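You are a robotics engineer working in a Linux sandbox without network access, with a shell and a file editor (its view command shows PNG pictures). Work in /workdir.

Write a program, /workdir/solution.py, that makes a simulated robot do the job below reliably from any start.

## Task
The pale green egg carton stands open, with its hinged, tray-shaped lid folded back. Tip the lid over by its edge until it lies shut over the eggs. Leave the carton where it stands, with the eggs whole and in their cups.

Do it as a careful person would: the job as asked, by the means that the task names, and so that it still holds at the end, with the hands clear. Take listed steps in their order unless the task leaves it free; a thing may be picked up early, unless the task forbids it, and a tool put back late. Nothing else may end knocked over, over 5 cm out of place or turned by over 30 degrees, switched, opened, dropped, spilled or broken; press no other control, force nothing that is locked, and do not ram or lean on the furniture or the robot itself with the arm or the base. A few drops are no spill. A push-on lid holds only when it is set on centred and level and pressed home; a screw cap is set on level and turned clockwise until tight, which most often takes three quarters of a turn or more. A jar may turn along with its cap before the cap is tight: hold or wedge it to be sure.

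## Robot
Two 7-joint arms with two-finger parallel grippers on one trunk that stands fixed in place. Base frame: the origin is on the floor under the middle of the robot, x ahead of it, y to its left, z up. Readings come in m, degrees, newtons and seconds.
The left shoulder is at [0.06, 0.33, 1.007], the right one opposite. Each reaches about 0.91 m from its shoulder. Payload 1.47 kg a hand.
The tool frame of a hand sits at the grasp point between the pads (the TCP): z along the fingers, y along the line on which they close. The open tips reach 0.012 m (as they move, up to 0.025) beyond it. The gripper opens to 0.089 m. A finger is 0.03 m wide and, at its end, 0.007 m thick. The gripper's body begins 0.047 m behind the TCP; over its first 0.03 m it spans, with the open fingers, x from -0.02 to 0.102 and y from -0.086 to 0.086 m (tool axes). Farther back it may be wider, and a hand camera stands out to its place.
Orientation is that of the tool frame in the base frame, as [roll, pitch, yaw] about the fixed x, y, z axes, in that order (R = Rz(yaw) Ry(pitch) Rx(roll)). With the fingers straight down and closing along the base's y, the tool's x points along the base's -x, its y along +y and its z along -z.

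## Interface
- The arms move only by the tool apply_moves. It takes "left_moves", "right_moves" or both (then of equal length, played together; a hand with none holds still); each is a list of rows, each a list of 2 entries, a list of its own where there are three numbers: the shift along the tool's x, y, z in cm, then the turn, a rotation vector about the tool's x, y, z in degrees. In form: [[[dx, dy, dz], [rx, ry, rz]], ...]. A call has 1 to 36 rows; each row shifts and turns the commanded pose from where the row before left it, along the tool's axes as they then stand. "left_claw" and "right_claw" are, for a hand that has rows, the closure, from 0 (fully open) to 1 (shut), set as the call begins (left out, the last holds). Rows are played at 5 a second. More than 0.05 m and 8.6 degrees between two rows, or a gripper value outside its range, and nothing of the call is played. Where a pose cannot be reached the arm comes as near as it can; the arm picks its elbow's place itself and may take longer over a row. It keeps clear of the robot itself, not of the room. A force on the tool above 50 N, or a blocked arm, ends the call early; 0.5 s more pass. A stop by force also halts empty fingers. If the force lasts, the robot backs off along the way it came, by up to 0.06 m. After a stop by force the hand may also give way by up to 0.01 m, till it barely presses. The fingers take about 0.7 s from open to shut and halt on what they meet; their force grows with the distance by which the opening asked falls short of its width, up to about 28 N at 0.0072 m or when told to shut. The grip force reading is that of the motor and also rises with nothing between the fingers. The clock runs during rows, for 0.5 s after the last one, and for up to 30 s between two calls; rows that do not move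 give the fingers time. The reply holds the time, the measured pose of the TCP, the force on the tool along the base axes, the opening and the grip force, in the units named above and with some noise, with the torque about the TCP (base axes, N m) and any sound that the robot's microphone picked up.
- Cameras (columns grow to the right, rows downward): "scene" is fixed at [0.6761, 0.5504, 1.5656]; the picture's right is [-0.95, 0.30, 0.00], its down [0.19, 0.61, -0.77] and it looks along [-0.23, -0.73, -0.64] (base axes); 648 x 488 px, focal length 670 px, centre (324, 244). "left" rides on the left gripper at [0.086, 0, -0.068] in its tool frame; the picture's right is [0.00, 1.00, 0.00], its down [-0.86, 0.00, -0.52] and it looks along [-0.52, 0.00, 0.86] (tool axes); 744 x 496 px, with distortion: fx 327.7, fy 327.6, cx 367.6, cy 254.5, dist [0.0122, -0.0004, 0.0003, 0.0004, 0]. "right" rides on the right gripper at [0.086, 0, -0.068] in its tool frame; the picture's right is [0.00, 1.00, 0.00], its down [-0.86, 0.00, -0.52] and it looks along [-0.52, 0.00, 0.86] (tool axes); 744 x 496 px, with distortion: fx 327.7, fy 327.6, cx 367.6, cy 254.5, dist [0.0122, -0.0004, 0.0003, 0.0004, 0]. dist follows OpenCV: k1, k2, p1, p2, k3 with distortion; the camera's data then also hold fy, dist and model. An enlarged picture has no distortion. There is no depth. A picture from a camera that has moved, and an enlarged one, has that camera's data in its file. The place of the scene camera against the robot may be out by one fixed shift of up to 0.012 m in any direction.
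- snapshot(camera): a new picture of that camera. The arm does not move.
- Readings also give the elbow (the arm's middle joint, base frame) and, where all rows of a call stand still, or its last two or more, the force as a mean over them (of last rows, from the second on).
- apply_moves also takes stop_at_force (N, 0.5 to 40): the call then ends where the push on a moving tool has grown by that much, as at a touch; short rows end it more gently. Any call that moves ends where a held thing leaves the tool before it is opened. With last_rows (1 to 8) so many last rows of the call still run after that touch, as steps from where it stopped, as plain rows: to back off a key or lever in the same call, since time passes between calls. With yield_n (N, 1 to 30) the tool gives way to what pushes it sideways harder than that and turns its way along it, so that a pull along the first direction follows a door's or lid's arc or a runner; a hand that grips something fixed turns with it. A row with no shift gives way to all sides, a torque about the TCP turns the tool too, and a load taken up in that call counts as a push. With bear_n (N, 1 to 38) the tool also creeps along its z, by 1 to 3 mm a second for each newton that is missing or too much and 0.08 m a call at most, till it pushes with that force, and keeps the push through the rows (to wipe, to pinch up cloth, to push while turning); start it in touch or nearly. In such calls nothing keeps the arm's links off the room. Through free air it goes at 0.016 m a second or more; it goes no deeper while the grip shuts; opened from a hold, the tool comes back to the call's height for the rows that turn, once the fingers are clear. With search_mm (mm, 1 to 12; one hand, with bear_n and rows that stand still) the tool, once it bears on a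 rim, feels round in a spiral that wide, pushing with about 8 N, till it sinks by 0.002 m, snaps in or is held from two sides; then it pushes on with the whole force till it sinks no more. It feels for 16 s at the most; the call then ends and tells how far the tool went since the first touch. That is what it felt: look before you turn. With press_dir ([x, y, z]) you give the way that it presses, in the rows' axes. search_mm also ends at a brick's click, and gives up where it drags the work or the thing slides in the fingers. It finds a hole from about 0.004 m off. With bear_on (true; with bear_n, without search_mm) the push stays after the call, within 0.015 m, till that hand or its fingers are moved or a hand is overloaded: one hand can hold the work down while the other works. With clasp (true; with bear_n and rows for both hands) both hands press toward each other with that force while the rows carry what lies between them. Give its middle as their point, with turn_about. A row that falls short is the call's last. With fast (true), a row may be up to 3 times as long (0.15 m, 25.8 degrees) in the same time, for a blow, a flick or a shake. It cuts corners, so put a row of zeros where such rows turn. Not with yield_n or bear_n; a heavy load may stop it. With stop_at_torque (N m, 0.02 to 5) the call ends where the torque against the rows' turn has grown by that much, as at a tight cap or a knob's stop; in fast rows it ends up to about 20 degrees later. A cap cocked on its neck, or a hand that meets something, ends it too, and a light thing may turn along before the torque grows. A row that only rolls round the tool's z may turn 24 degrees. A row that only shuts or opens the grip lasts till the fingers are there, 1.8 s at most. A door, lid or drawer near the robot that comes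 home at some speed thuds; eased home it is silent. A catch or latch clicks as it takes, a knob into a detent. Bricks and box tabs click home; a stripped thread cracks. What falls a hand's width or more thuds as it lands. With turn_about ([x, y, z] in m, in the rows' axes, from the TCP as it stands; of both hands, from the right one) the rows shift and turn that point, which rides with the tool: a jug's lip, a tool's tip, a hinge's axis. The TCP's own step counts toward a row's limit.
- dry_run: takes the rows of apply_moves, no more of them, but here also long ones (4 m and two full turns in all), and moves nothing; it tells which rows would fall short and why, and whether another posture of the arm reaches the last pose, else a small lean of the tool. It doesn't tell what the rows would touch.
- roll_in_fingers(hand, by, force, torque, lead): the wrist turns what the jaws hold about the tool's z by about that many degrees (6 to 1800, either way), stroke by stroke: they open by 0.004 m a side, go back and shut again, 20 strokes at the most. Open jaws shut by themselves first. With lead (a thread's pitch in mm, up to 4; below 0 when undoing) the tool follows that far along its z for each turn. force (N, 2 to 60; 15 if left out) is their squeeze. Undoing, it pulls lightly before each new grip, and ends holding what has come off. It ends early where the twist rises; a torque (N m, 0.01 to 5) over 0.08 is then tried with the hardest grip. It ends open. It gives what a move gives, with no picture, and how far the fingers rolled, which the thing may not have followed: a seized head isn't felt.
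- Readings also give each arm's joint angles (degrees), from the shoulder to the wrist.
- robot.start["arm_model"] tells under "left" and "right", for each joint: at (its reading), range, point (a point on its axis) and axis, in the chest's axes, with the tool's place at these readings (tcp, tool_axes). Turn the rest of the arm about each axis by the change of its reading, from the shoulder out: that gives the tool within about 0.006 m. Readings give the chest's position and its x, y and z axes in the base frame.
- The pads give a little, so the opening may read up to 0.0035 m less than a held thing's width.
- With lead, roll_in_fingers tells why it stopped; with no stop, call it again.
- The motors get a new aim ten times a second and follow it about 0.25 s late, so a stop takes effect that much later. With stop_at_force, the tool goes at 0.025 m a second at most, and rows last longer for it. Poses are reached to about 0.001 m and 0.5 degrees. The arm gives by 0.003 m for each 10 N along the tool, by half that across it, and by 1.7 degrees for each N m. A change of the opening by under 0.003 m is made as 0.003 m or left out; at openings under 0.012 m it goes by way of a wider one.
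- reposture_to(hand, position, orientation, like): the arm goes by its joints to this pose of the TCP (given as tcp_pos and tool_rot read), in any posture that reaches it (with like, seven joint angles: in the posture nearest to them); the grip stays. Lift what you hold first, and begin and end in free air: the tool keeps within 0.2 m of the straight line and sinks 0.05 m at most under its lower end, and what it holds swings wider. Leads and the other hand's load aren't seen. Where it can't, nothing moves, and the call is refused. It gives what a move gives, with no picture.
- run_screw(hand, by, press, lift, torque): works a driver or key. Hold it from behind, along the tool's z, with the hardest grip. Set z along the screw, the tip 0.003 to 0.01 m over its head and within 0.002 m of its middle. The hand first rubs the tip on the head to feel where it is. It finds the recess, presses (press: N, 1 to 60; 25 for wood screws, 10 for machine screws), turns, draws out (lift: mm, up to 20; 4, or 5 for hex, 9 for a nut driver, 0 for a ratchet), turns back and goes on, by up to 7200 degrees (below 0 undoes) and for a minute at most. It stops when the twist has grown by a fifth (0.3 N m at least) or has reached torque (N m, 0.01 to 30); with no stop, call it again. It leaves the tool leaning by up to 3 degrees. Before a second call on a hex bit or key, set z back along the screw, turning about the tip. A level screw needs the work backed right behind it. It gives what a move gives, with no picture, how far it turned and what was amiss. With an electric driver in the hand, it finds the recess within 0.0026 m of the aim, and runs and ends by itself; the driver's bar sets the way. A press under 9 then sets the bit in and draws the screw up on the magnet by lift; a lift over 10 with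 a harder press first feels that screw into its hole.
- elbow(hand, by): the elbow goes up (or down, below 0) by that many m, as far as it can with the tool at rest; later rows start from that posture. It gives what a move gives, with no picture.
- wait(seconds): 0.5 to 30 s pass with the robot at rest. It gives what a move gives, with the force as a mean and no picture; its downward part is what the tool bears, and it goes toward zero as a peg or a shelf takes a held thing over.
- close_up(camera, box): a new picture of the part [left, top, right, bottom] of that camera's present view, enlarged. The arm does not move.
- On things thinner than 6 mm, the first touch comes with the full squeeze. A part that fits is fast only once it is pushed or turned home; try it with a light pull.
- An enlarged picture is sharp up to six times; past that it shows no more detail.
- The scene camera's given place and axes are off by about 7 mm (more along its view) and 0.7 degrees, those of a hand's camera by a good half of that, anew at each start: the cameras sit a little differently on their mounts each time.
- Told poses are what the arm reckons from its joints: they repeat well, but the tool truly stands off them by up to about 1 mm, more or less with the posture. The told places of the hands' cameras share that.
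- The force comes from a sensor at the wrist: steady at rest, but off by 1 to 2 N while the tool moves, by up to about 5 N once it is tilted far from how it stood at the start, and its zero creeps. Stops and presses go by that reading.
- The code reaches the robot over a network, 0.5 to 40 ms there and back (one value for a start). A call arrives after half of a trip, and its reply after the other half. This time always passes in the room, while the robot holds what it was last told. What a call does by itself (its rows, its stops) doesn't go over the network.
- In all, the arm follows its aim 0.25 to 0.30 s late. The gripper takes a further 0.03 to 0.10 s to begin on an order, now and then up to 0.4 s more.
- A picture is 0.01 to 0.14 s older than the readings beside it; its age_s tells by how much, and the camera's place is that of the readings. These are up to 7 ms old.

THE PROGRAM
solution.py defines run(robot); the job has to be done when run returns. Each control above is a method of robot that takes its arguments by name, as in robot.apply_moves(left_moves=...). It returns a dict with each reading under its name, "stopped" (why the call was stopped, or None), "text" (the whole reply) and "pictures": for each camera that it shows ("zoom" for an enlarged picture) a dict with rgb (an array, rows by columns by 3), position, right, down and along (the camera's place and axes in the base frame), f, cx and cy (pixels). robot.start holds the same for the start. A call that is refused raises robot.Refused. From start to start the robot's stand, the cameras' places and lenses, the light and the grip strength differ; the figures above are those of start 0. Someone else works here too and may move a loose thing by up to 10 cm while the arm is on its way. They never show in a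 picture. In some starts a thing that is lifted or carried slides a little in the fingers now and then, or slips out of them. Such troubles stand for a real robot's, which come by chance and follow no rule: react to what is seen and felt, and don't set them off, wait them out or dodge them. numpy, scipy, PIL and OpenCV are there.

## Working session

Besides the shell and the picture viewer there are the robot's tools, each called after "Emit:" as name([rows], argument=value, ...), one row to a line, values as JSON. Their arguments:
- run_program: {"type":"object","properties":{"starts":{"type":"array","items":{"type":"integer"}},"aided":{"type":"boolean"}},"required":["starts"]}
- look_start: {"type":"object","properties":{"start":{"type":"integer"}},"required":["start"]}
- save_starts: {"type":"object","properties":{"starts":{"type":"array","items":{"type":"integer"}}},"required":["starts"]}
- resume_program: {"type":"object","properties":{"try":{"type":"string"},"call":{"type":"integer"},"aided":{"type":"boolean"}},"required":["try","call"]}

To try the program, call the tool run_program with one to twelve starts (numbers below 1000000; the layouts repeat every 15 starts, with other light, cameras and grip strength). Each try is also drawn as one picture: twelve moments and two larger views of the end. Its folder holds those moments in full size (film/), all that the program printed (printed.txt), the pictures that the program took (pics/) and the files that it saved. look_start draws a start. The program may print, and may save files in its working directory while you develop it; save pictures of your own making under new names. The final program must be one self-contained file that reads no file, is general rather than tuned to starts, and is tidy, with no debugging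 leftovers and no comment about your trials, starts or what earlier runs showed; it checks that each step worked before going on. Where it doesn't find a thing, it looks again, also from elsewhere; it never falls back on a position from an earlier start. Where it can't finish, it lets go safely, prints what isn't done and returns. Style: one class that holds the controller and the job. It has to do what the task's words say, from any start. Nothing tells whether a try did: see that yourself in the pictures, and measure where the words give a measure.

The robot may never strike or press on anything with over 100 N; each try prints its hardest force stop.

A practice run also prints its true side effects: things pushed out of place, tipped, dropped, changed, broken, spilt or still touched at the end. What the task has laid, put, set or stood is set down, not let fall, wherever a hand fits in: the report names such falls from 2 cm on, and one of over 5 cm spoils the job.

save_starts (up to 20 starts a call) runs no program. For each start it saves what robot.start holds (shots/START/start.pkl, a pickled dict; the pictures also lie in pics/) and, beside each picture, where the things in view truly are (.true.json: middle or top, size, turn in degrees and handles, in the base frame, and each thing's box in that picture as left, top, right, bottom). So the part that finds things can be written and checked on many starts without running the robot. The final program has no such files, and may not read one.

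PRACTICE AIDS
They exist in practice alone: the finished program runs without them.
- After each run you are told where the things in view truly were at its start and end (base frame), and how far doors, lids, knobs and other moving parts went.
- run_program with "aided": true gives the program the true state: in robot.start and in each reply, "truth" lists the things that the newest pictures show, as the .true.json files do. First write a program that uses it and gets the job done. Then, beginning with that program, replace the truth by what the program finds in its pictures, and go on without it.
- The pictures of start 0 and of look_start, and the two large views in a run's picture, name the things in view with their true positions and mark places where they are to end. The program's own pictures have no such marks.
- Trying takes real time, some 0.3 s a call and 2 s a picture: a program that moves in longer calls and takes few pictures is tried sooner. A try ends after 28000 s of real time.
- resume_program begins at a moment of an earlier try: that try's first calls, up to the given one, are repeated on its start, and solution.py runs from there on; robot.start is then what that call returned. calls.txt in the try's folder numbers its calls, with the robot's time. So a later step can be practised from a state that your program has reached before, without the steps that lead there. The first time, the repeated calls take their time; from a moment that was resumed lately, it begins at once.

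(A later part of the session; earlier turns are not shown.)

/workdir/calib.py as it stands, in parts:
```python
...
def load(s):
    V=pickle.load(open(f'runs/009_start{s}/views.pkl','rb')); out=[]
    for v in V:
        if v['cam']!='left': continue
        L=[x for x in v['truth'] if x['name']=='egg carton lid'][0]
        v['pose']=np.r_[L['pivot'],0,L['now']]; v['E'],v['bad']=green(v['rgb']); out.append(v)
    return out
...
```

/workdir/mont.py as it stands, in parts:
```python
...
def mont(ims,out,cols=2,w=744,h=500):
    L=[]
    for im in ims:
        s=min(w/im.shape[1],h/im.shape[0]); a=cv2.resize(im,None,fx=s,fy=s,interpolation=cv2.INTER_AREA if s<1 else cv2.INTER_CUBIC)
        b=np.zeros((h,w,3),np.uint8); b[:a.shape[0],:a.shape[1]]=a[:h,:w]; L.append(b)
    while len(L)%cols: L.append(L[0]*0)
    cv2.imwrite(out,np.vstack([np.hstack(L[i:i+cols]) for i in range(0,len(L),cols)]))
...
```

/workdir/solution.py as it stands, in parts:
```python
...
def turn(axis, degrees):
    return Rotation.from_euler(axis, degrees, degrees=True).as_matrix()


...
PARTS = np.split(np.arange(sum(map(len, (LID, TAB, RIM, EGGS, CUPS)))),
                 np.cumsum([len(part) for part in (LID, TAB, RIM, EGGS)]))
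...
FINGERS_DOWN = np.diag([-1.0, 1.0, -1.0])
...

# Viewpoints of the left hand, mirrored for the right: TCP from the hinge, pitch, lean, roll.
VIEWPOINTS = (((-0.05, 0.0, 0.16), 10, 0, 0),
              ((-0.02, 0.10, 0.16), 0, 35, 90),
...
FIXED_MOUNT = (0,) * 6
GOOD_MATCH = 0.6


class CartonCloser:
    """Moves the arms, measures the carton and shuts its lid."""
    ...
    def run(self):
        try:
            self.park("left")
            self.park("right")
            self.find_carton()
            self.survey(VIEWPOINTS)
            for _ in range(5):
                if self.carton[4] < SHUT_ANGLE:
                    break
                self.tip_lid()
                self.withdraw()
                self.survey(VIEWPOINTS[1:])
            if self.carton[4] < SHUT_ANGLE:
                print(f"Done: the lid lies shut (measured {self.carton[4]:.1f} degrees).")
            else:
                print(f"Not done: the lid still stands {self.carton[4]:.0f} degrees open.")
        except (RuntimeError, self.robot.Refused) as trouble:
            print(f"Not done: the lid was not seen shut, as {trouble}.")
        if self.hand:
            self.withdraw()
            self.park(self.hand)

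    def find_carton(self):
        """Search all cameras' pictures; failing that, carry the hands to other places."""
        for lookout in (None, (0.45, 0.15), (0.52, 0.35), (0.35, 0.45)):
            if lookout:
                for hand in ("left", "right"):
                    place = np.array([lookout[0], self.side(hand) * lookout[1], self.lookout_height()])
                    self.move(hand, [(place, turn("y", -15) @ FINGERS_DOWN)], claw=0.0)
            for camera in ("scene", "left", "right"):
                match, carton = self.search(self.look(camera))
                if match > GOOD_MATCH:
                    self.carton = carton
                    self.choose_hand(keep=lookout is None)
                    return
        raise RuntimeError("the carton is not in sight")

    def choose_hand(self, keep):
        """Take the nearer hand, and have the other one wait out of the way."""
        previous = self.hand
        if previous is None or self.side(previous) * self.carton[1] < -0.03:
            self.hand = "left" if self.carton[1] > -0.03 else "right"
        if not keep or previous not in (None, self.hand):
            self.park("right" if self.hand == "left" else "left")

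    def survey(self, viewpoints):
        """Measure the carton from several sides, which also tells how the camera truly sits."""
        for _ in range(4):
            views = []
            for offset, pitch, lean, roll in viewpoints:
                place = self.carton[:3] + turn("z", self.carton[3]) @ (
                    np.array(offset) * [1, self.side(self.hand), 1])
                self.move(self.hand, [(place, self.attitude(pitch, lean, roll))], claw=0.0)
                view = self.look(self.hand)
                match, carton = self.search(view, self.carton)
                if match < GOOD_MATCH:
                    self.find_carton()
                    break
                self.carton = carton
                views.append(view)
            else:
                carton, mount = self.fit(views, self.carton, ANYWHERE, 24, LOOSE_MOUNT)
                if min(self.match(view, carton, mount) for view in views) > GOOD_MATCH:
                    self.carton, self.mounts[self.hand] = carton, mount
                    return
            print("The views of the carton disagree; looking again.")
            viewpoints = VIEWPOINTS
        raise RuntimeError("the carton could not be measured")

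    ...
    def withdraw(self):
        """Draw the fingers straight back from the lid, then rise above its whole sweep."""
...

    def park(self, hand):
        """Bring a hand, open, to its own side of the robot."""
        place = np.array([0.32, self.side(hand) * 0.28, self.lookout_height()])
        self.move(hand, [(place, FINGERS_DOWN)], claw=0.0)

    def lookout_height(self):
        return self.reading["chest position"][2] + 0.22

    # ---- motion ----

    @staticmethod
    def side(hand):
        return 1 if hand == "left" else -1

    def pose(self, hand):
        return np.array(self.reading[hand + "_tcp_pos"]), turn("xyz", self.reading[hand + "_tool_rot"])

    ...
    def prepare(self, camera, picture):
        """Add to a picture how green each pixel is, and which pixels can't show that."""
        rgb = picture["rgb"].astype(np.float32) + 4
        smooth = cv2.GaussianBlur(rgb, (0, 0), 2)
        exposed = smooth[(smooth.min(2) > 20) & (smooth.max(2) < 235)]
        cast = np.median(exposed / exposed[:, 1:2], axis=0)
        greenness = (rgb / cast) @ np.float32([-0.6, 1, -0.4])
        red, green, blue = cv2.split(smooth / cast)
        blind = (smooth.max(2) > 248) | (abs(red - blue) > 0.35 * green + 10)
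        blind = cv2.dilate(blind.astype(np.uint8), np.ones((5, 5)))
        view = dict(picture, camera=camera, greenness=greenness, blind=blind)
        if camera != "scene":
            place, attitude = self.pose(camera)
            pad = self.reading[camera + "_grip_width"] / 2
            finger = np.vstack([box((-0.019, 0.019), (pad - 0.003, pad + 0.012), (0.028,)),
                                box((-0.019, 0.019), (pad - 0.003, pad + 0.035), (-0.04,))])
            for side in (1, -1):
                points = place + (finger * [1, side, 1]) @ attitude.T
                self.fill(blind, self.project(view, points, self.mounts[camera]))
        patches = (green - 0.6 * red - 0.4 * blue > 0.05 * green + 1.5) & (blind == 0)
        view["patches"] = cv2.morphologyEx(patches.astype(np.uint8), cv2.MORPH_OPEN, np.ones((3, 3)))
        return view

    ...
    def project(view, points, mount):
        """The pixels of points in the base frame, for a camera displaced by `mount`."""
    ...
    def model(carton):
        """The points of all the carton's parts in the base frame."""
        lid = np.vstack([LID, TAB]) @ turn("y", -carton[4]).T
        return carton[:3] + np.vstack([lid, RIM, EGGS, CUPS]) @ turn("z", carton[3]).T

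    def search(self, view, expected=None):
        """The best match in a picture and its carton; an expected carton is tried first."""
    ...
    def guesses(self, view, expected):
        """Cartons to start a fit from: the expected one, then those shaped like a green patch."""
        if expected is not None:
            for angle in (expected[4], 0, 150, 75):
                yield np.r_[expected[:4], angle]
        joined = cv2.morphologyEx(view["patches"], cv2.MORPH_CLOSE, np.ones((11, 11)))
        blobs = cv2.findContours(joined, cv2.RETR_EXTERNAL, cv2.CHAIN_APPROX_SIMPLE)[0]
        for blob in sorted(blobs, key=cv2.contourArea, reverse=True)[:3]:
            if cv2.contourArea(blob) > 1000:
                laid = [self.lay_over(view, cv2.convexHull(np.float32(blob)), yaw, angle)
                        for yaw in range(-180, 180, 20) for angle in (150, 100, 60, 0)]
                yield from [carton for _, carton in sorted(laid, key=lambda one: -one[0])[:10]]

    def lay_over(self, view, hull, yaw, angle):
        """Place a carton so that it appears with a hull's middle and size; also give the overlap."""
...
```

```bash
cd /workdir && cat t4.py && ls && ls shots runs && cat mont.py
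```

```text
import pickle,json,sys,time,types,numpy as np,glob
import solution as S
np.set_printoptions(precision=1,suppress=True,linewidth=200)
for i in map(int,sys.argv[1:]):
    st=pickle.load(open(f'shots/{i}/start.pkl','rb')); c=S.CartonCloser(types.SimpleNamespace(start=st))
    H=[t for cam in ('scene','left','right') for t in json.load(open(f'shots/{i}/pics/000_{cam}.true.json'))['things'] if t['name']=='egg carton lid'][0]['pivot']
    o=f'{i:4d}'
    for cam in ('scene','left','right'):
        t=time.time(); m,k=c.search(c.prepare(cam,st['pictures'][cam]))
        o+=f' | {m:.2f} '+(str(((k-np.r_[H,0,150])*[1000,1000,1000,1,1]).round().astype(int).tolist()) if k is not None else '-')+f' {time.time()-t:.1f}s'
    print(o)
base.py
calib.pkl
calib.py
exp1.py
kin.py
mont.py
pics
runs
shots
solution.py
start0
t1.py
t2.py
t3.py
t4.py
v1.py
view
wire.py
runs:
002_start13
003_start13
004_start13
005_start13
006_start13
007_start13
008_start13
009_start0
009_start1
009_start10
009_start14
009_start2
009_start3
009_start4
009_start5
009_start6
009_start7
009_start8
009_start9
010_start13
011_start0

shots:
0
1
10
11
12
13
14
2
3
4
5
6
7
8
9
import sys,pickle,cv2,numpy as np
def mont(ims,out,cols=2,w=744,h=500):
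    L=[]
    for im in ims:
        s=min(w/im.shape[1],h/im.shape[0]); a=cv2.resize(im,None,fx=s,fy=s,interpolation=cv2.INTER_AREA if s<1 else cv2.INTER_CUBIC)
        b=np.zeros((h,w,3),np.uint8); b[:a.shape[0],:a.shape[1]]=a[:h,:w]; L.append(b)
    while len(L)%cols: L.append(L[0]*0)
    cv2.imwrite(out,np.vstack([np.hstack(L[i:i+cols]) for i in range(0,len(L),cols)]))
if __name__=='__main__':
    ims=[pickle.load(open(f,'rb'))['rgb'][:,:,::-1] if f.endswith('pkl') else cv2.imread(f) for f in sys.argv[4:]]
    w=int(sys.argv[3]); mont(ims,sys.argv[1],int(sys.argv[2]),w,w*2//3)
```

```bash
cd /workdir && cat > t5.py <<'EOF'
import pickle,json,sys,time,types,numpy as np,cv2
import solution as S
from mont import mont
ims=[]
cam=sys.argv[1]
for i in map(int,sys.argv[2:]):
    st=pickle.load(open(f'shots/{i}/start.pkl','rb')); c=S.CartonCloser(types.SimpleNamespace(start=st))
    v=c.prepare(cam,st['pictures'][cam]); m,k=c.search(v)
    im=np.ascontiguousarray(v['rgb'][:,:,::-1]).copy()
    cs=cv2.findContours(v['patches'],cv2.RETR_LIST,cv2.CHAIN_APPROX_NONE)[0]
    cv2.drawContours(im,cs,-1,(255,0,255),1)
    if k is not None:
        px=c.project(v,c.model(k),np.zeros(6))
        for p in S.PARTS[:3]:
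            cv2.polylines(im,[cv2.convexHull(np.int32(px[p].round()))],True,(0,0,255),1)
    im[v['blind']>0]//=2
    cv2.putText(im,f'{i} {m:.2f}',(10,25),0,0.8,(0,255,255),2)
    ims.append(im)
mont(ims,'view/s.jpg',3,600,450)
EOF
python3 t5.py scene 0 5 8 11 14 1
```

```text
(no output)
```

View /workdir/view/s.jpg

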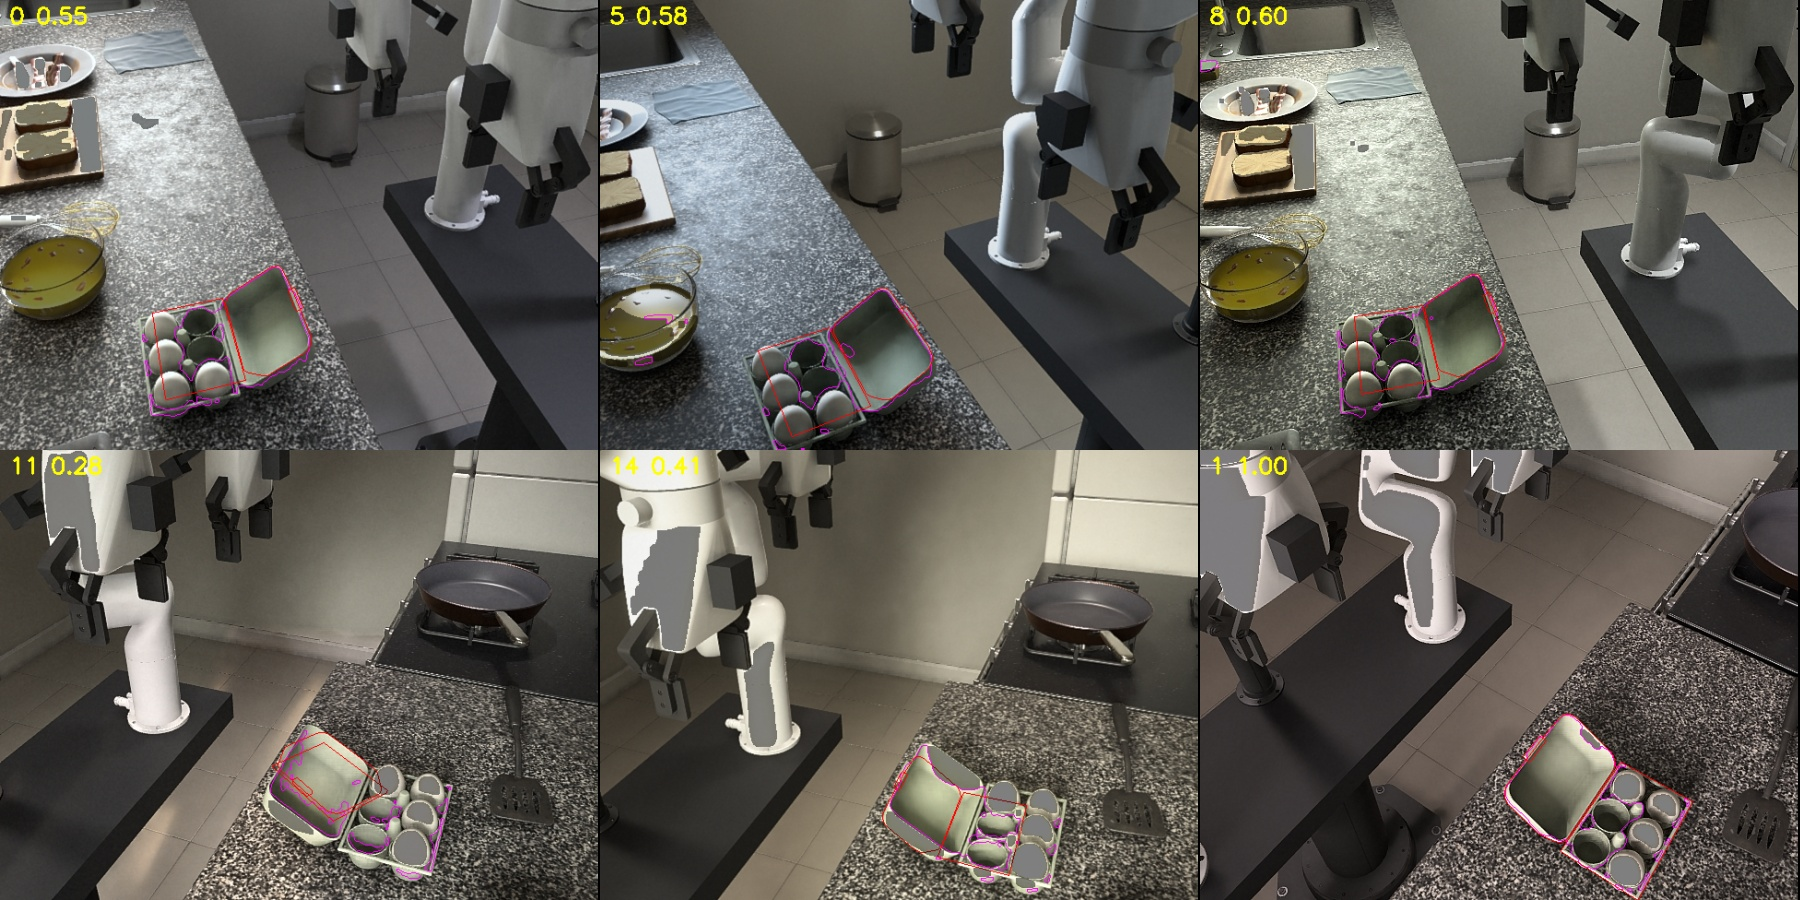

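Emit:
save_starts(starts=[100,101,102,103,104,105,106,107,108,109,110,111,112,113,114,115,116,117,118,119])

```text
shots/100: start.pkl, pics/000_scene.true.json, pics/000_right.true.json, pics/000_left.true.json
shots/101: start.pkl, pics/000_scene.true.json, pics/000_right.true.json, pics/000_left.true.json
shots/102: start.pkl, pics/000_scene.true.json, pics/000_right.true.json, pics/000_left.true.json
shots/103: start.pkl, pics/000_scene.true.json, pics/000_right.true.json, pics/000_left.true.json
shots/104: start.pkl, pics/000_scene.true.json, pics/000_right.true.json, pics/000_left.true.json
shots/105: start.pkl, pics/000_scene.true.json, pics/000_right.true.json, pics/000_left.true.json
shots/106: start.pkl, pics/000_scene.true.json, pics/000_right.true.json, pics/000_left.true.json
shots/107: start.pkl, pics/000_scene.true.json, pics/000_right.true.json, pics/000_left.true.json
shots/108: start.pkl, pics/000_scene.true.json, pics/000_right.true.json, pics/000_left.true.json
shots/109: start.pkl, pics/000_scene.true.json, pics/000_right.true.json, pics/000_left.true.json
shots/110: start.pkl, pics/000_scene.true.json, pics/000_right.true.json, pics/000_left.true.json
shots/111: start.pkl, pics/000_scene.true.json, pics/000_right.true.json, pics/000_left.true.json
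shots/112: start.pkl, pics/000_scene.true.json, pics/000_right.true.json, pics/000_left.true.json
shots/113: start.pkl, pics/000_scene.true.json, pics/000_right.true.json, pics/000_left.true.json
shots/114: start.pkl, pics/000_scene.true.json, pics/000_right.true.json, pics/000_left.true.json
shots/115: start.pkl, pics/000_scene.true.json, pics/000_right.true.json, pics/000_left.true.json
shots/116: start.pkl, pics/000_scene.true.json, pics/000_right.true.json, pics/000_left.true.json
shots/117: start.pkl, pics/000_scene.true.json, pics/000_right.true.json, pics/000_left.true.json
shots/118: start.pkl, pics/000_scene.true.json, pics/000_right.true.json, pics/000_left.true.json
shots/119: start.pkl, pics/000_scene.true.json, pics/000_right.true.json, pics/000_left.true.json
```

```bash
cd /workdir && nproc && cat > t6.py <<'EOF'
import pickle,json,sys,time,types,numpy as np,cv2
import solution as S
from mont import mont
ims=[]
cam=sys.argv[1]
for i in map(int,sys.argv[2:]):
    st=pickle.load(open(f'shots/{i}/start.pkl','rb')); c=S.CartonCloser(types.SimpleNamespace(start=st))
    v=c.prepare(cam,st['pictures'][cam])
    g=cv2.GaussianBlur(v['greenness'],(0,0),2); y=cv2.GaussianBlur(v['rgb'][:,:,1].astype(np.float32),(0,0),2)
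    r=g/(y+15)
    im=cv2.applyColorMap(np.uint8(np.clip((r+0.02)/0.14,0,1)*255),cv2.COLORMAP_TURBO)
    ims.append(im)
mont(ims,'view/s.jpg',3,600,450)
EOF
python3 t6.py scene 0 5 8 11 14 1
```

```text
2
```

View /workdir/view/s.jpg

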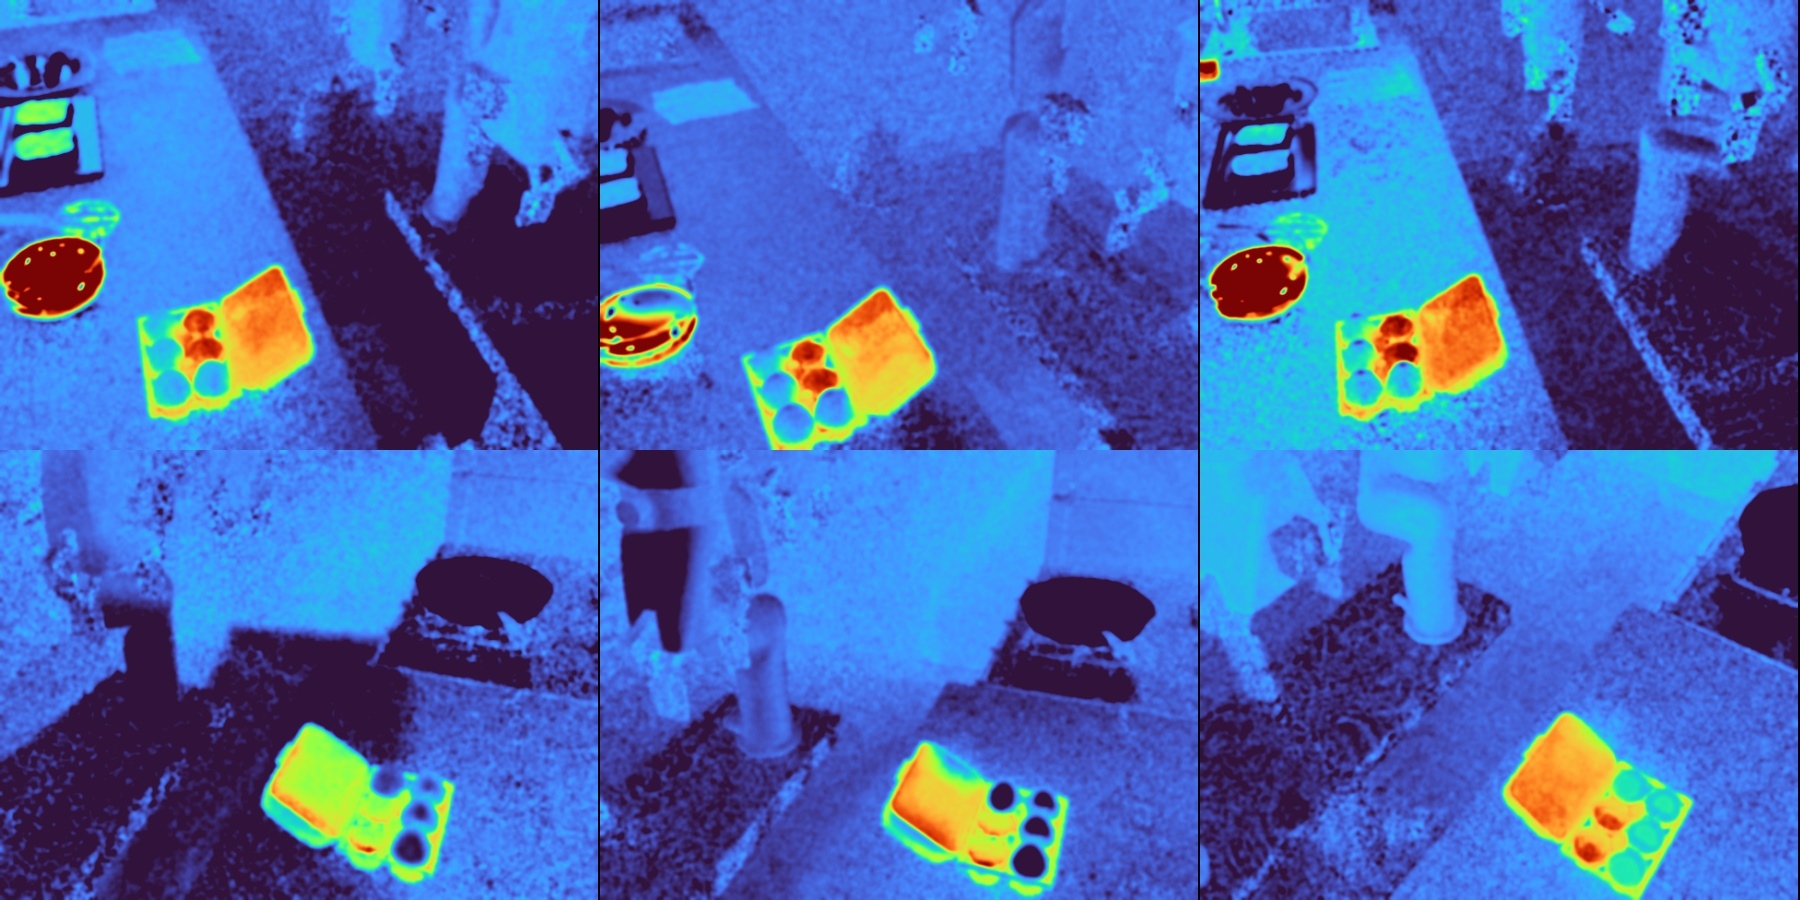

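```bash
cd /workdir && python3 - <<'EOF'
s=open('solution.py').read()
s=s.replace("> 0.05 * green + 1.5) & (blind == 0)","> 0.035 * green + 1.2) & (blind == 0)")
s=s.replace("""                laid = [self.lay_over(view, cv2.convexHull(np.float32(blob)), yaw, angle)
                        for yaw in range(-180, 180, 20) for angle in (150, 100, 60, 0)]
                yield from [carton for _, carton in sorted(laid, key=lambda one: -one[0])[:10]]
""","""                hull = cv2.convexHull(np.float32(blob))
                laid = [self.lay_over(view, hull, yaw, angle)
                        for yaw in range(-180, 180, 20) for angle in (150, 100, 60, 0)]
                for _, carton in sorted(laid, key=lambda one: -one[0])[:10]:
                    yield carton
                    yield carton + 0.1 * np.r_[view["position"] - carton[:3], 0, 0]
""")
open('solution.py','w').write(s)
EOF
cat > t4.py <<'EOF'
import pickle,json,sys,time,types,numpy as np,glob,os
os.environ['OMP_NUM_THREADS']='1'
import solution as S
from multiprocessing import Pool
cams=sys.argv[1].split(',')
def f(i):
    st=pickle.load(open(f'shots/{i}/start.pkl','rb')); c=S.CartonCloser(types.SimpleNamespace(start=st))
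    H=[t for cam in ('scene','left','right') for t in json.load(open(f'shots/{i}/pics/000_{cam}.true.json'))['things'] if t['name']=='egg carton lid'][0]['pivot']
    o=f'{i:4d} {H}'
    for cam in cams:
        t=time.time(); m,k=c.search(c.prepare(cam,st['pictures'][cam]))
        o+=f' | {m:.2f} '+(str(((k-np.r_[H,0,150])*[1000,1000,1000,1,1]).round().astype(int).tolist()) if k is not None else '-')+f' {time.time()-t:.1f}s'
    return o
with Pool(2) as p:
    for o in p.imap(f,list(map(int,sys.argv[2:]))): print(o)
EOF
python3 t4.py scene $(seq 0 14) $(seq 100 119)
```

```text
   0 [0.617, 0.05, 0.945] | 0.97 [-5, -14, -4, -1, 1] 0.1s
   1 [0.567, 0.05, 0.945] | 1.00 [11, 3, 6, -1, 0] 0.1s
   2 [0.567, 0.0, 0.945] | 0.99 [0, -5, 10, 0, 0] 0.1s
   3 [0.617, 0.05, 0.945] | 0.80 [5, -12, 21, 0, 0] 0.4s
   4 [0.567, 0.05, 0.945] | 1.00 [-7, -11, 8, 1, 0] 0.1s
   5 [0.567, 0.0, 0.945] | 0.94 [-4, -4, 4, 1, 0] 0.1s
   6 [0.617, 0.05, 0.945] | 0.88 [-8, 8, 3, 0, 1] 0.1s
   7 [0.567, 0.05, 0.945] | 0.93 [2, -3, 11, 0, 0] 0.1s
   8 [0.567, 0.0, 0.945] | 0.88 [-6, -12, 3, 0, 0] 0.1s
   9 [0.617, 0.05, 0.945] | 0.99 [-5, 11, 4, 0, -1] 0.1s
  10 [0.567, 0.05, 0.945] | 1.00 [-9, -7, 11, 0, 0] 0.1s
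  11 [0.567, 0.0, 0.945] | 1.00 [1, 3, 13, 0, 0] 0.1s
  12 [0.567, 0.05, 0.945] | 1.00 [5, -2, 5, 1, 0] 0.1s
  13 [0.567, 0.0, 0.945] | 1.00 [2, -6, 6, 0, 0] 0.1s
  14 [0.567, 0.0, 0.945] | 0.89 [9, -15, 10, 0, 2] 0.1s
 100 [0.567, 0.05, 0.945] | 0.99 [7, -8, 19, 0, 1] 0.1s
 101 [0.567, 0.0, 0.945] | 0.94 [-3, -9, 0, 0, 0] 0.1s
 102 [0.567, 0.05, 0.945] | 0.37 [-1, -133, 50, 67, -90] 0.3s
 103 [0.567, 0.0, 0.945] | 0.99 [-2, -6, 17, 1, 1] 0.1s
 104 [0.567, 0.0, 0.945] | 0.99 [13, -12, 1, 0, 1] 0.1s
 105 [0.617, 0.05, 0.945] | 1.00 [-11, -6, 15, 0, 0] 0.1s
 106 [0.567, 0.05, 0.945] | 1.00 [-8, -2, 6, 0, 0] 0.1s
 107 [0.567, 0.0, 0.945] | 1.00 [4, 9, 4, 0, 0] 0.1s
 108 [0.617, 0.05, 0.945] | 1.00 [6, -12, 15, 0, 0] 0.2s
 109 [0.567, 0.05, 0.945] | 0.94 [-5, 7, 8, -1, 1] 0.1s
 110 [0.567, 0.0, 0.945] | 0.96 [1, -7, 22, 0, -2] 0.1s
 111 [0.617, 0.05, 0.945] | 1.00 [0, -3, 9, -1, 0] 0.1s
 112 [0.567, 0.05, 0.945] | 0.98 [1, 0, 21, 0, 0] 0.1s
 113 [0.567, 0.0, 0.945] | 0.96 [-4, -7, 2, 0, 0] 0.1s
 114 [0.617, 0.05, 0.945] | 0.87 [-2, -10, 8, 0, 0] 0.1s
 115 [0.567, 0.05, 0.945] | 1.00 [1, -2, 22, 0, 0] 0.1s
 116 [0.567, 0.0, 0.945] | 0.93 [-3, 0, -1, 0, 1] 0.1s
 117 [0.567, 0.05, 0.945] | 0.88 [2, 14, 9, 0, -1] 0.1s
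 118 [0.567, 0.0, 0.945] | 0.51 [1, -75, -77, 1, 1] 0.3s
 119 [0.567, 0.0, 0.945] | 1.00 [-9, -21, 5, 0, 0] 0.1s
```

```bash
cd /workdir && python3 t5.py scene 102 118 114 && cp view/s.jpg view/a.jpg && python3 t6.py scene 102 118 114 && python3 -c "
import cv2,numpy as np
cv2.imwrite('view/s.jpg',np.vstack([cv2.imread('view/a.jpg'),cv2.imread('view/s.jpg')]))"
```

```text
(no output)
```

View /workdir/view/s.jpg

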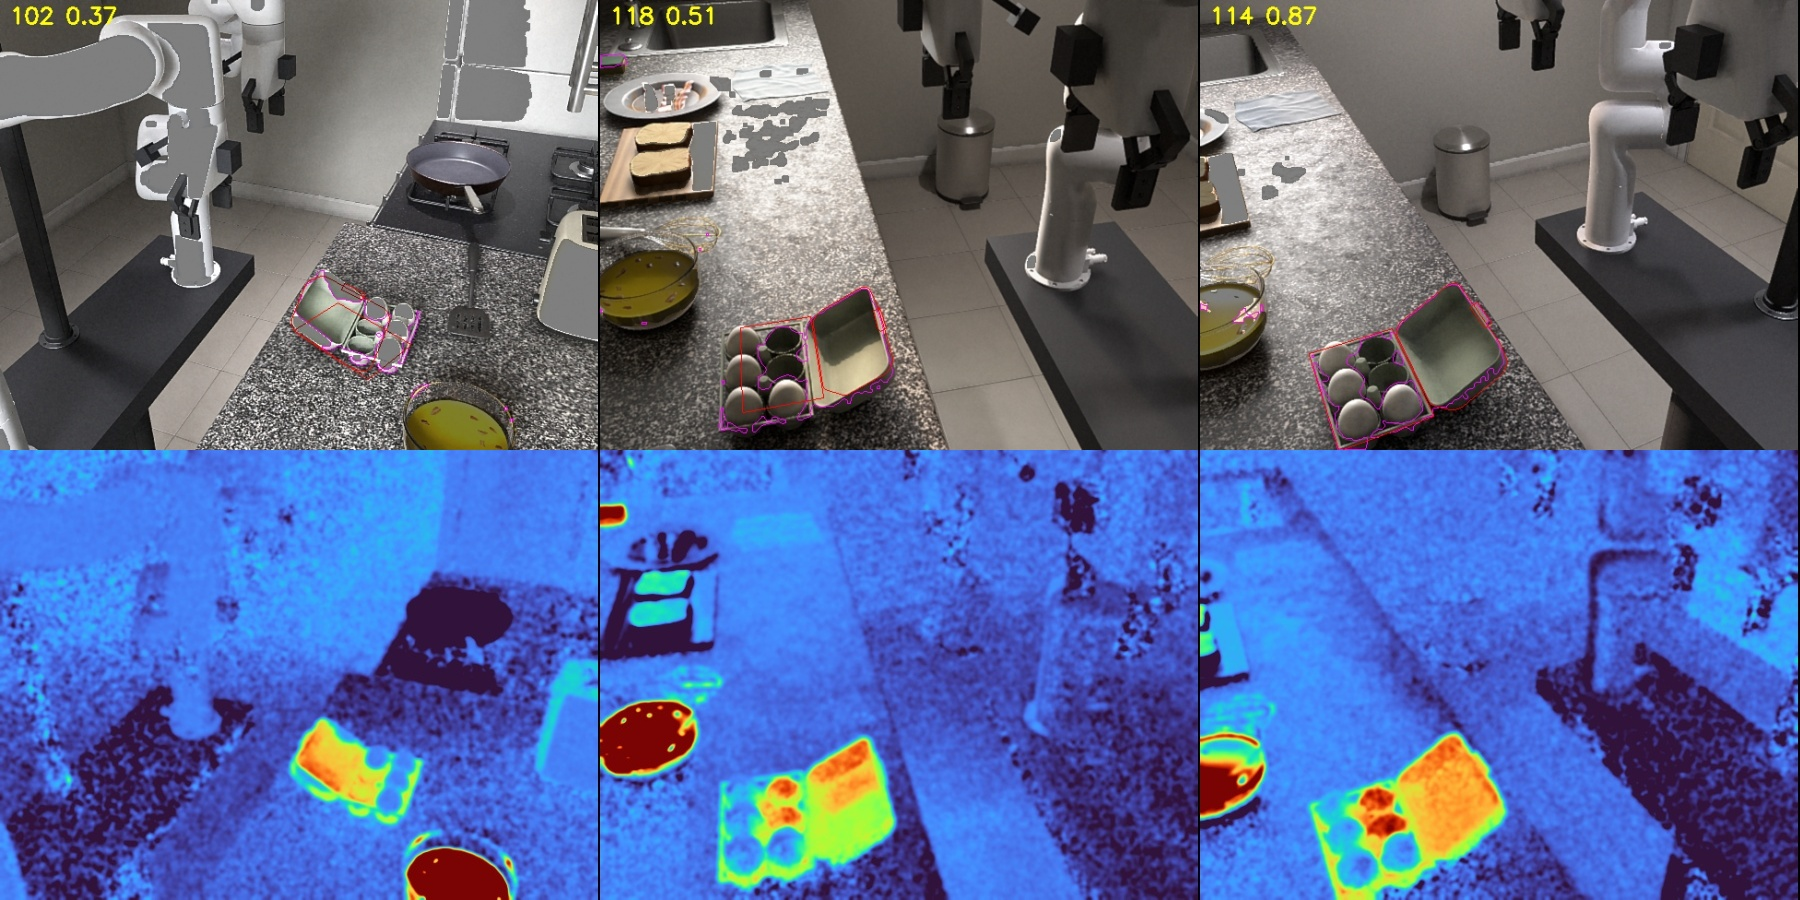

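```bash
cd /workdir && python3 - <<'EOF'
s=open('solution.py').read()
a=s.index("    def find_carton(self):"); b=s.index("    def survey(self")
s=s[:a]+'''    def find_carton(self):
        """Search all cameras' pictures and check each find; failing that, look from elsewhere."""
        for lookout in LOOKOUTS:
            for hand in ("left", "right"):
                self.hover(hand, lookout[0], self.side(hand) * lookout[1])
            finds = [self.search(self.look(camera)) for camera in ("scene", "left", "right")]
            for match, carton in sorted(finds, key=lambda find: -find[0]):
                if match > FAINT_MATCH and self.confirm(carton):
                    return
        raise RuntimeError("the carton is not in sight")

    def confirm(self, supposed):
        """Look down on a supposed carton with the nearer hand, while the other waits aside."""
        self.hand, idle = ("left", "right") if supposed[1] > -0.03 else ("right", "left")
        self.park(idle)
        self.hover(self.hand, np.clip(supposed[0] - 0.15, 0.3, 0.55), np.clip(supposed[1], -0.45, 0.45))
        match, carton = self.search(self.look(self.hand), supposed)
        if match > GOOD_MATCH:
            self.carton = carton
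        return match > GOOD_MATCH

'''+s[b:]
a=s.index("    def park(self, hand):"); b=s.index("    # ---- motion ----")
s=s[:a]+'''    def park(self, hand):
        self.hover(hand, LOOKOUTS[0][0], self.side(hand) * LOOKOUTS[0][1])

    def hover(self, hand, x, y):
        """Bring a hand, open, to a place high above the counter, its camera looking ahead."""
        place = np.array([x, y, self.reading["chest position"][2] + 0.22])
        self.move(hand, [(place, turn("y", -15) @ FINGERS_DOWN)], claw=0.0)

'''+s[b:]
s=s.replace('''            self.park("left")
            self.park("right")
            self.find_carton()
            self.survey''','''            self.find_carton()
            self.survey''')
s=s.replace('''        if self.hand:
            self.withdraw()
            self.park(self.hand)
''','''        if self.carton is not None:
            self.withdraw()
            self.park(self.hand)
''')
s=s.replace('''# Viewpoints of the left hand, mirrored for the right: TCP from the hinge, pitch, lean, roll.
''','''# Places of the left hand, mirrored for the right. A lookout is an x and y in the base frame;
# a viewpoint is the TCP from the hinge, with the hand's pitch, lean and roll.
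LOOKOUTS = ((0.32, 0.28), (0.45, 0.15), (0.50, 0.35), (0.32, 0.45))
''')
s=s.replace("GOOD_MATCH = 0.6\n","FAINT_MATCH = 0.3\nGOOD_MATCH = 0.6\n")
open('core.py','w').write(s)
EOF
cat > harness.txt <<'EOF'


import pickle
np.set_printoptions(precision=1, suppress=True, linewidth=200)
class Logged(CartonCloser):
    def __init__(self, robot):
        super().__init__(robot); self.log = []; self.true = None; self.note(robot.start)
    def note(self, r):
        for t in r.get("truth") or []:
            if t["name"] == "egg carton lid": self.true = t
    def err(self, k):
        if k is None: return "-"
        if self.true is None: return str(np.round(k * [1000, 1000, 1000, 1, 1], 1).tolist())
        return f"{((k[:3] - self.true['pivot']) * 1000).round(1).tolist()} yaw {k[3]:.1f} lid {k[4]:.1f} (true {self.true.get('now')})"
    def look(self, camera):
        r = self.robot.snapshot(camera=camera); self.note(r)
        self.log.append(dict(camera=camera, pic=r["pictures"][camera], true=self.true, carton=self.carton,
                             mount=self.mounts[camera].copy(),
                             reading={k: v for k, v in self.reading.items() if k not in ("pictures", "truth")}))
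        return self.prepare(camera, r["pictures"][camera])
    def search(self, view, expected=None):
        m, k = super().search(view, expected)
        if VERBOSE: print(f" s {view['camera'][0]} {m:.2f} {self.err(k)}")
        else: print(f"{view['camera'][0]}{m:.2f}", end=" ")
        return m, k
    def survey(self, v):
        super().survey(v); print("survey", self.err(self.carton), "mount", self.mounts[self.hand] * [1e3, 1e3, 1e3, 1, 1, 1])
    def track(self, angle):
        ok = super().track(angle); print(f" track {angle:.0f} {ok} {self.err(self.carton)}"); return ok
    def move(self, hand, poses, **kw):
        ok = super().move(hand, poses, **kw); self.note(self.reading)
        if not ok: print(" move short", hand, self.reading["stopped"], (self.pose(hand)[0] - poses[-1][0]) * 1000)
        return ok
    def run(self):
        try: super().run()
        finally:
            print("clicked", self.clicked, "pitch", self.steepest, "t", self.reading["time"])
            pickle.dump(self.log, open("log.pkl", "wb"))
VERBOSE = False
def run(robot):
    Logged(robot).run()
EOF
cat core.py harness.txt > solution.py && sed -i 's/^VERBOSE = False/VERBOSE = True/' solution.py && python3 -c "import solution"
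```

```text
(no output)
```

Emit:
run_program(starts=[0,102], aided=true)

```text
start 0: the program ran to its end; ended at 50 s after 28 calls; force stops 0; side effects: none; picture: runs/013_start0/film.png
truly, at the start (base frame, m): egg carton lid middle [0.559, 0.05, 0.951], turned to 150.0 degrees (shut 0.0, open 150.0); egg middle [0.645, 0.101, 0.944], turned -120.0 degrees; egg middle [0.695, -0.001, 0.944], turned 90.0 degrees; egg carton middle [0.67, 0.05, 0.927], turned 90.0 degrees; egg middle [0.695, 0.05, 0.944], turned 140.0 degrees; egg middle [0.695, 0.101, 0.944], turned -170.0 degrees
truly, at the end (base frame, m): egg carton lid middle [0.67, 0.05, 0.969], turned to -0.0 degrees (shut 0.0, open 150.0)
truly, parts that move: egg carton lid turns from 0 (shut) to 150 (open) degrees: 150 at the start, -0 to 150 on the way, -0 at the end; top drawer slides from 0 (shut) to 630 (open) mm: 0 at the start, 0 to 0 on the way, 0 at the end; toaster browning dial turns from 0 (shut) to 250 (open) degrees: 100 at the start, 100 to 100 on the way, 100 at the end; toaster cancel button slides from 0 (shut) to 2 (open) mm: -0 at the start, -0 to -0 on the way, -0 at the end; toaster lever slides from 0 (shut) to 76 (open) mm: -0 at the start, -0 to -0 on the way, -0 at the end
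 s s 1.00 [-5.4, -13.8, -3.7] yaw -0.8 lid 150.6 (true 150.0)
 s l 0.92 [2.1, -2.9, -7.6] yaw -0.1 lid 148.2 (true 150.0)
 s r 0.67 [19.1, 23.4, -19.8] yaw -1.3 lid 148.8 (true 150.0)
 s l 1.00 [1.9, 1.2, 0.5] yaw -0.3 lid 149.6 (true 150.0)
 s l 1.00 [1.7, 0.5, -0.5] yaw -0.3 lid 149.4 (true 150.0)
 s l 1.00 [-1.3, 1.8, -1.6] yaw -0.7 lid 149.6 (true 150.0)
 s l 0.99 [-1.6, 2.1, -0.8] yaw -0.3 lid 149.1 (true 150.0)
survey [-0.3, -0.1, -0.5] yaw -0.2 lid 149.8 (true 150.0) mount [ 0.7 -1.9 -0.8  0.1 -0.2 -0.4]
 track 150 True [-1.3, -0.3, -0.5] yaw -0.4 lid 149.1 (true 150.0)
 track 120 True [-0.9, -0.1, -0.5] yaw -0.4 lid 120.3 (true 121.2)
 track 55 True [-0.2, 0.4, -0.5] yaw -0.4 lid 56.4 (true 56.6)
 s l 1.00 [-0.1, 0.0, 0.1] yaw -0.3 lid -0.2 (true -0.0)
 s l 0.83 [0.1, -0.0, -0.3] yaw -0.1 lid 0.2 (true -0.0)
survey [0.2, -0.1, 0.1] yaw -0.2 lid -0.1 (true -0.0) mount [ 0.6 -1.8 -0.8  0.1 -0.3 -0.5]
Done: the lid lies shut (measured -0.1 degrees).
clicked True pitch 15 t 49.6

start 102: the program ran to its end; ended at 49 s after 28 calls; force stops 0; side effects: none; picture: runs/013_start102/film.png
truly, at the start (base frame, m): egg carton lid middle [0.509, 0.05, 0.951], turned to 150.0 degrees (shut 0.0, open 150.0); egg middle [0.645, -0.001, 0.944], turned 90.0 degrees; egg middle [0.595, 0.101, 0.944], turned -120.0 degrees; egg carton middle [0.62, 0.05, 0.927], turned 90.0 degrees; egg middle [0.645, 0.05, 0.944], turned 140.0 degrees; egg middle [0.645, 0.101, 0.944], turned -170.0 degrees
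truly, at the end (base frame, m): egg carton lid middle [0.621, 0.05, 0.969], turned to -0.0 degrees (shut 0.0, open 150.0)
truly, parts that move: egg carton lid turns from 0 (shut) to 150 (open) degrees: 150 at the start, -0 to 150 on the way, -0 at the end; top drawer slides from 0 (shut) to 630 (open) mm: 0 at the start, 0 to 0 on the way, 0 at the end; toaster browning dial turns from 0 (shut) to 250 (open) degrees: 100 at the start, 100 to 100 on the way, 100 at the end; toaster cancel button slides from 0 (shut) to 2 (open) mm: -0 at the start, -0 to -0 on the way, -0 at the end; toaster lever slides from 0 (shut) to 76 (open) mm: -0 at the start, -0 to -0 on the way, -0 at the end
 s s 0.45 [-9.4, 26.2, -10.7] yaw 0.1 lid 151.8 (true 150.0)
 s l 0.91 [3.7, -4.1, -2.7] yaw 0.3 lid 149.9 (true 150.0)
 s r 1.00 [-2.2, 0.7, 2.2] yaw 0.2 lid 150.0 (true 150.0)
 s l 0.99 [1.6, -0.2, 0.6] yaw -0.2 lid 150.5 (true 150.0)
 s l 1.00 [0.7, 0.4, -1.1] yaw -0.1 lid 150.3 (true 150.0)
 s l 1.00 [-0.7, 0.6, -1.6] yaw 0.2 lid 150.2 (true 150.0)
 s l 0.99 [0.2, 1.0, -0.6] yaw 0.4 lid 150.2 (true 150.0)
survey [-0.4, 0.2, -0.4] yaw 0.1 lid 149.8 (true 150.0) mount [-0.9  1.5 -0.8  0.4  0.1  0. ]
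 track 150 True [-0.2, 0.3, -0.4] yaw 0.3 lid 149.9 (true 150.0)
 track 120 True [-0.4, 0.8, -0.4] yaw 0.3 lid 120.7 (true 120.9)
 track 55 True [-0.3, 1.4, -0.4] yaw -0.1 lid 55.4 (true 55.4)
 s l 0.99 [-0.1, 1.2, -0.6] yaw 0.1 lid 0.4 (true -0.0)
 s l 0.86 [0.5, 0.2, -0.7] yaw -0.2 lid 0.3 (true -0.0)
survey [-1.0, 0.5, -1.5] yaw -0.1 lid -0.1 (true -0.0) mount [-0.2  0.9 -0.1  0.3  0.2  0.2]
Done: the lid lies shut (measured -0.1 degrees).
clicked True pitch 15 t 49.0
```

View /workdir/runs/013_start0/film.png

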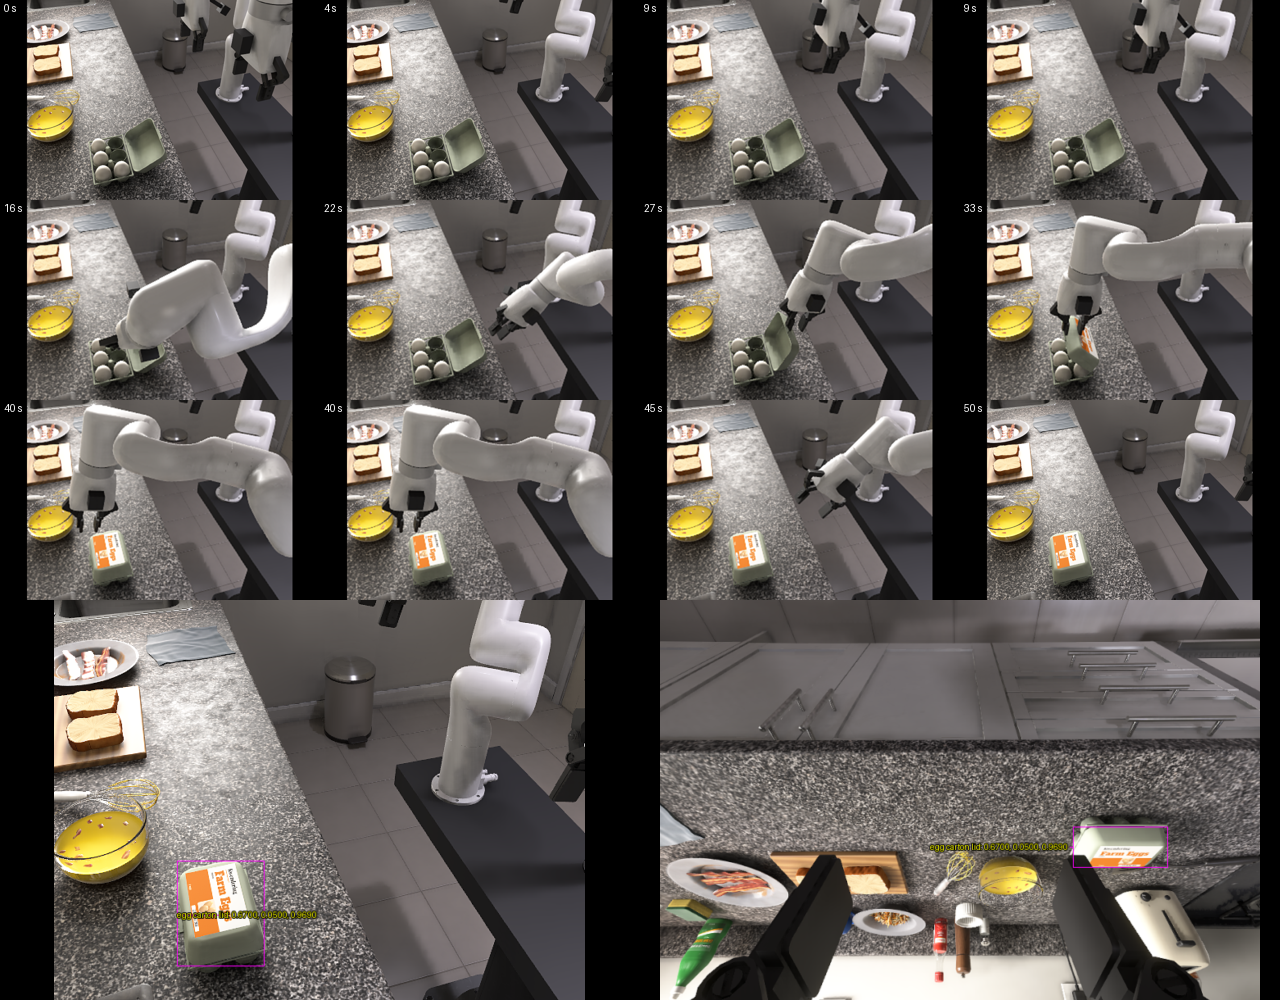

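```bash
cd /workdir && cat runs/013_start0/calls.txt | cut -c1-170 && ls runs/013_start102 runs/013_start102/pics && python3 mont.py view/s.jpg 4 480 $(ls runs/013_start102/pics/*.png | tail -12)
```

```text
1 1.8 s apply_moves
2 4.0 s apply_moves
3 4.0 s snapshot
4 4.2 s snapshot
5 4.4 s snapshot
6 6.1 s apply_moves
7 9.1 s apply_moves
8 9.1 s snapshot
9 11.4 s apply_moves
10 11.5 s snapshot
11 15.6 s apply_moves
12 15.6 s snapshot
13 18.5 s apply_moves
14 18.5 s snapshot
15 18.7 s dry_run
16 21.7 s apply_moves
17 21.7 s snapshot
18 27.1 s apply_moves
19 27.1 s snapshot
20 33.0 s apply_moves
21 33.1 s snapshot
22 37.8 s apply_moves
23 40.2 s apply_moves
24 42.5 s apply_moves
25 42.5 s snapshot
26 45.4 s apply_moves
27 45.4 s snapshot
28 49.6 s apply_moves
runs/013_start102:
calls.txt
film
film.png
log.pkl
pics
printed.txt
solution.py

runs/013_start102/pics:
000_left.json
000_left.png
000_right.json
000_right.png
000_scene.json
000_scene.png
003_scene.json
003_scene.png
004_left.json
004_left.png
005_right.json
005_right.png
008_left.json
008_left.png
011_left.json
011_left.png
013_left.json
013_left.png
016_left.json
016_left.png
019_left.json
019_left.png
022_left.json
022_left.png
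025_left.json
025_left.png
030_left.json
030_left.png
033_left.json
033_left.png
```

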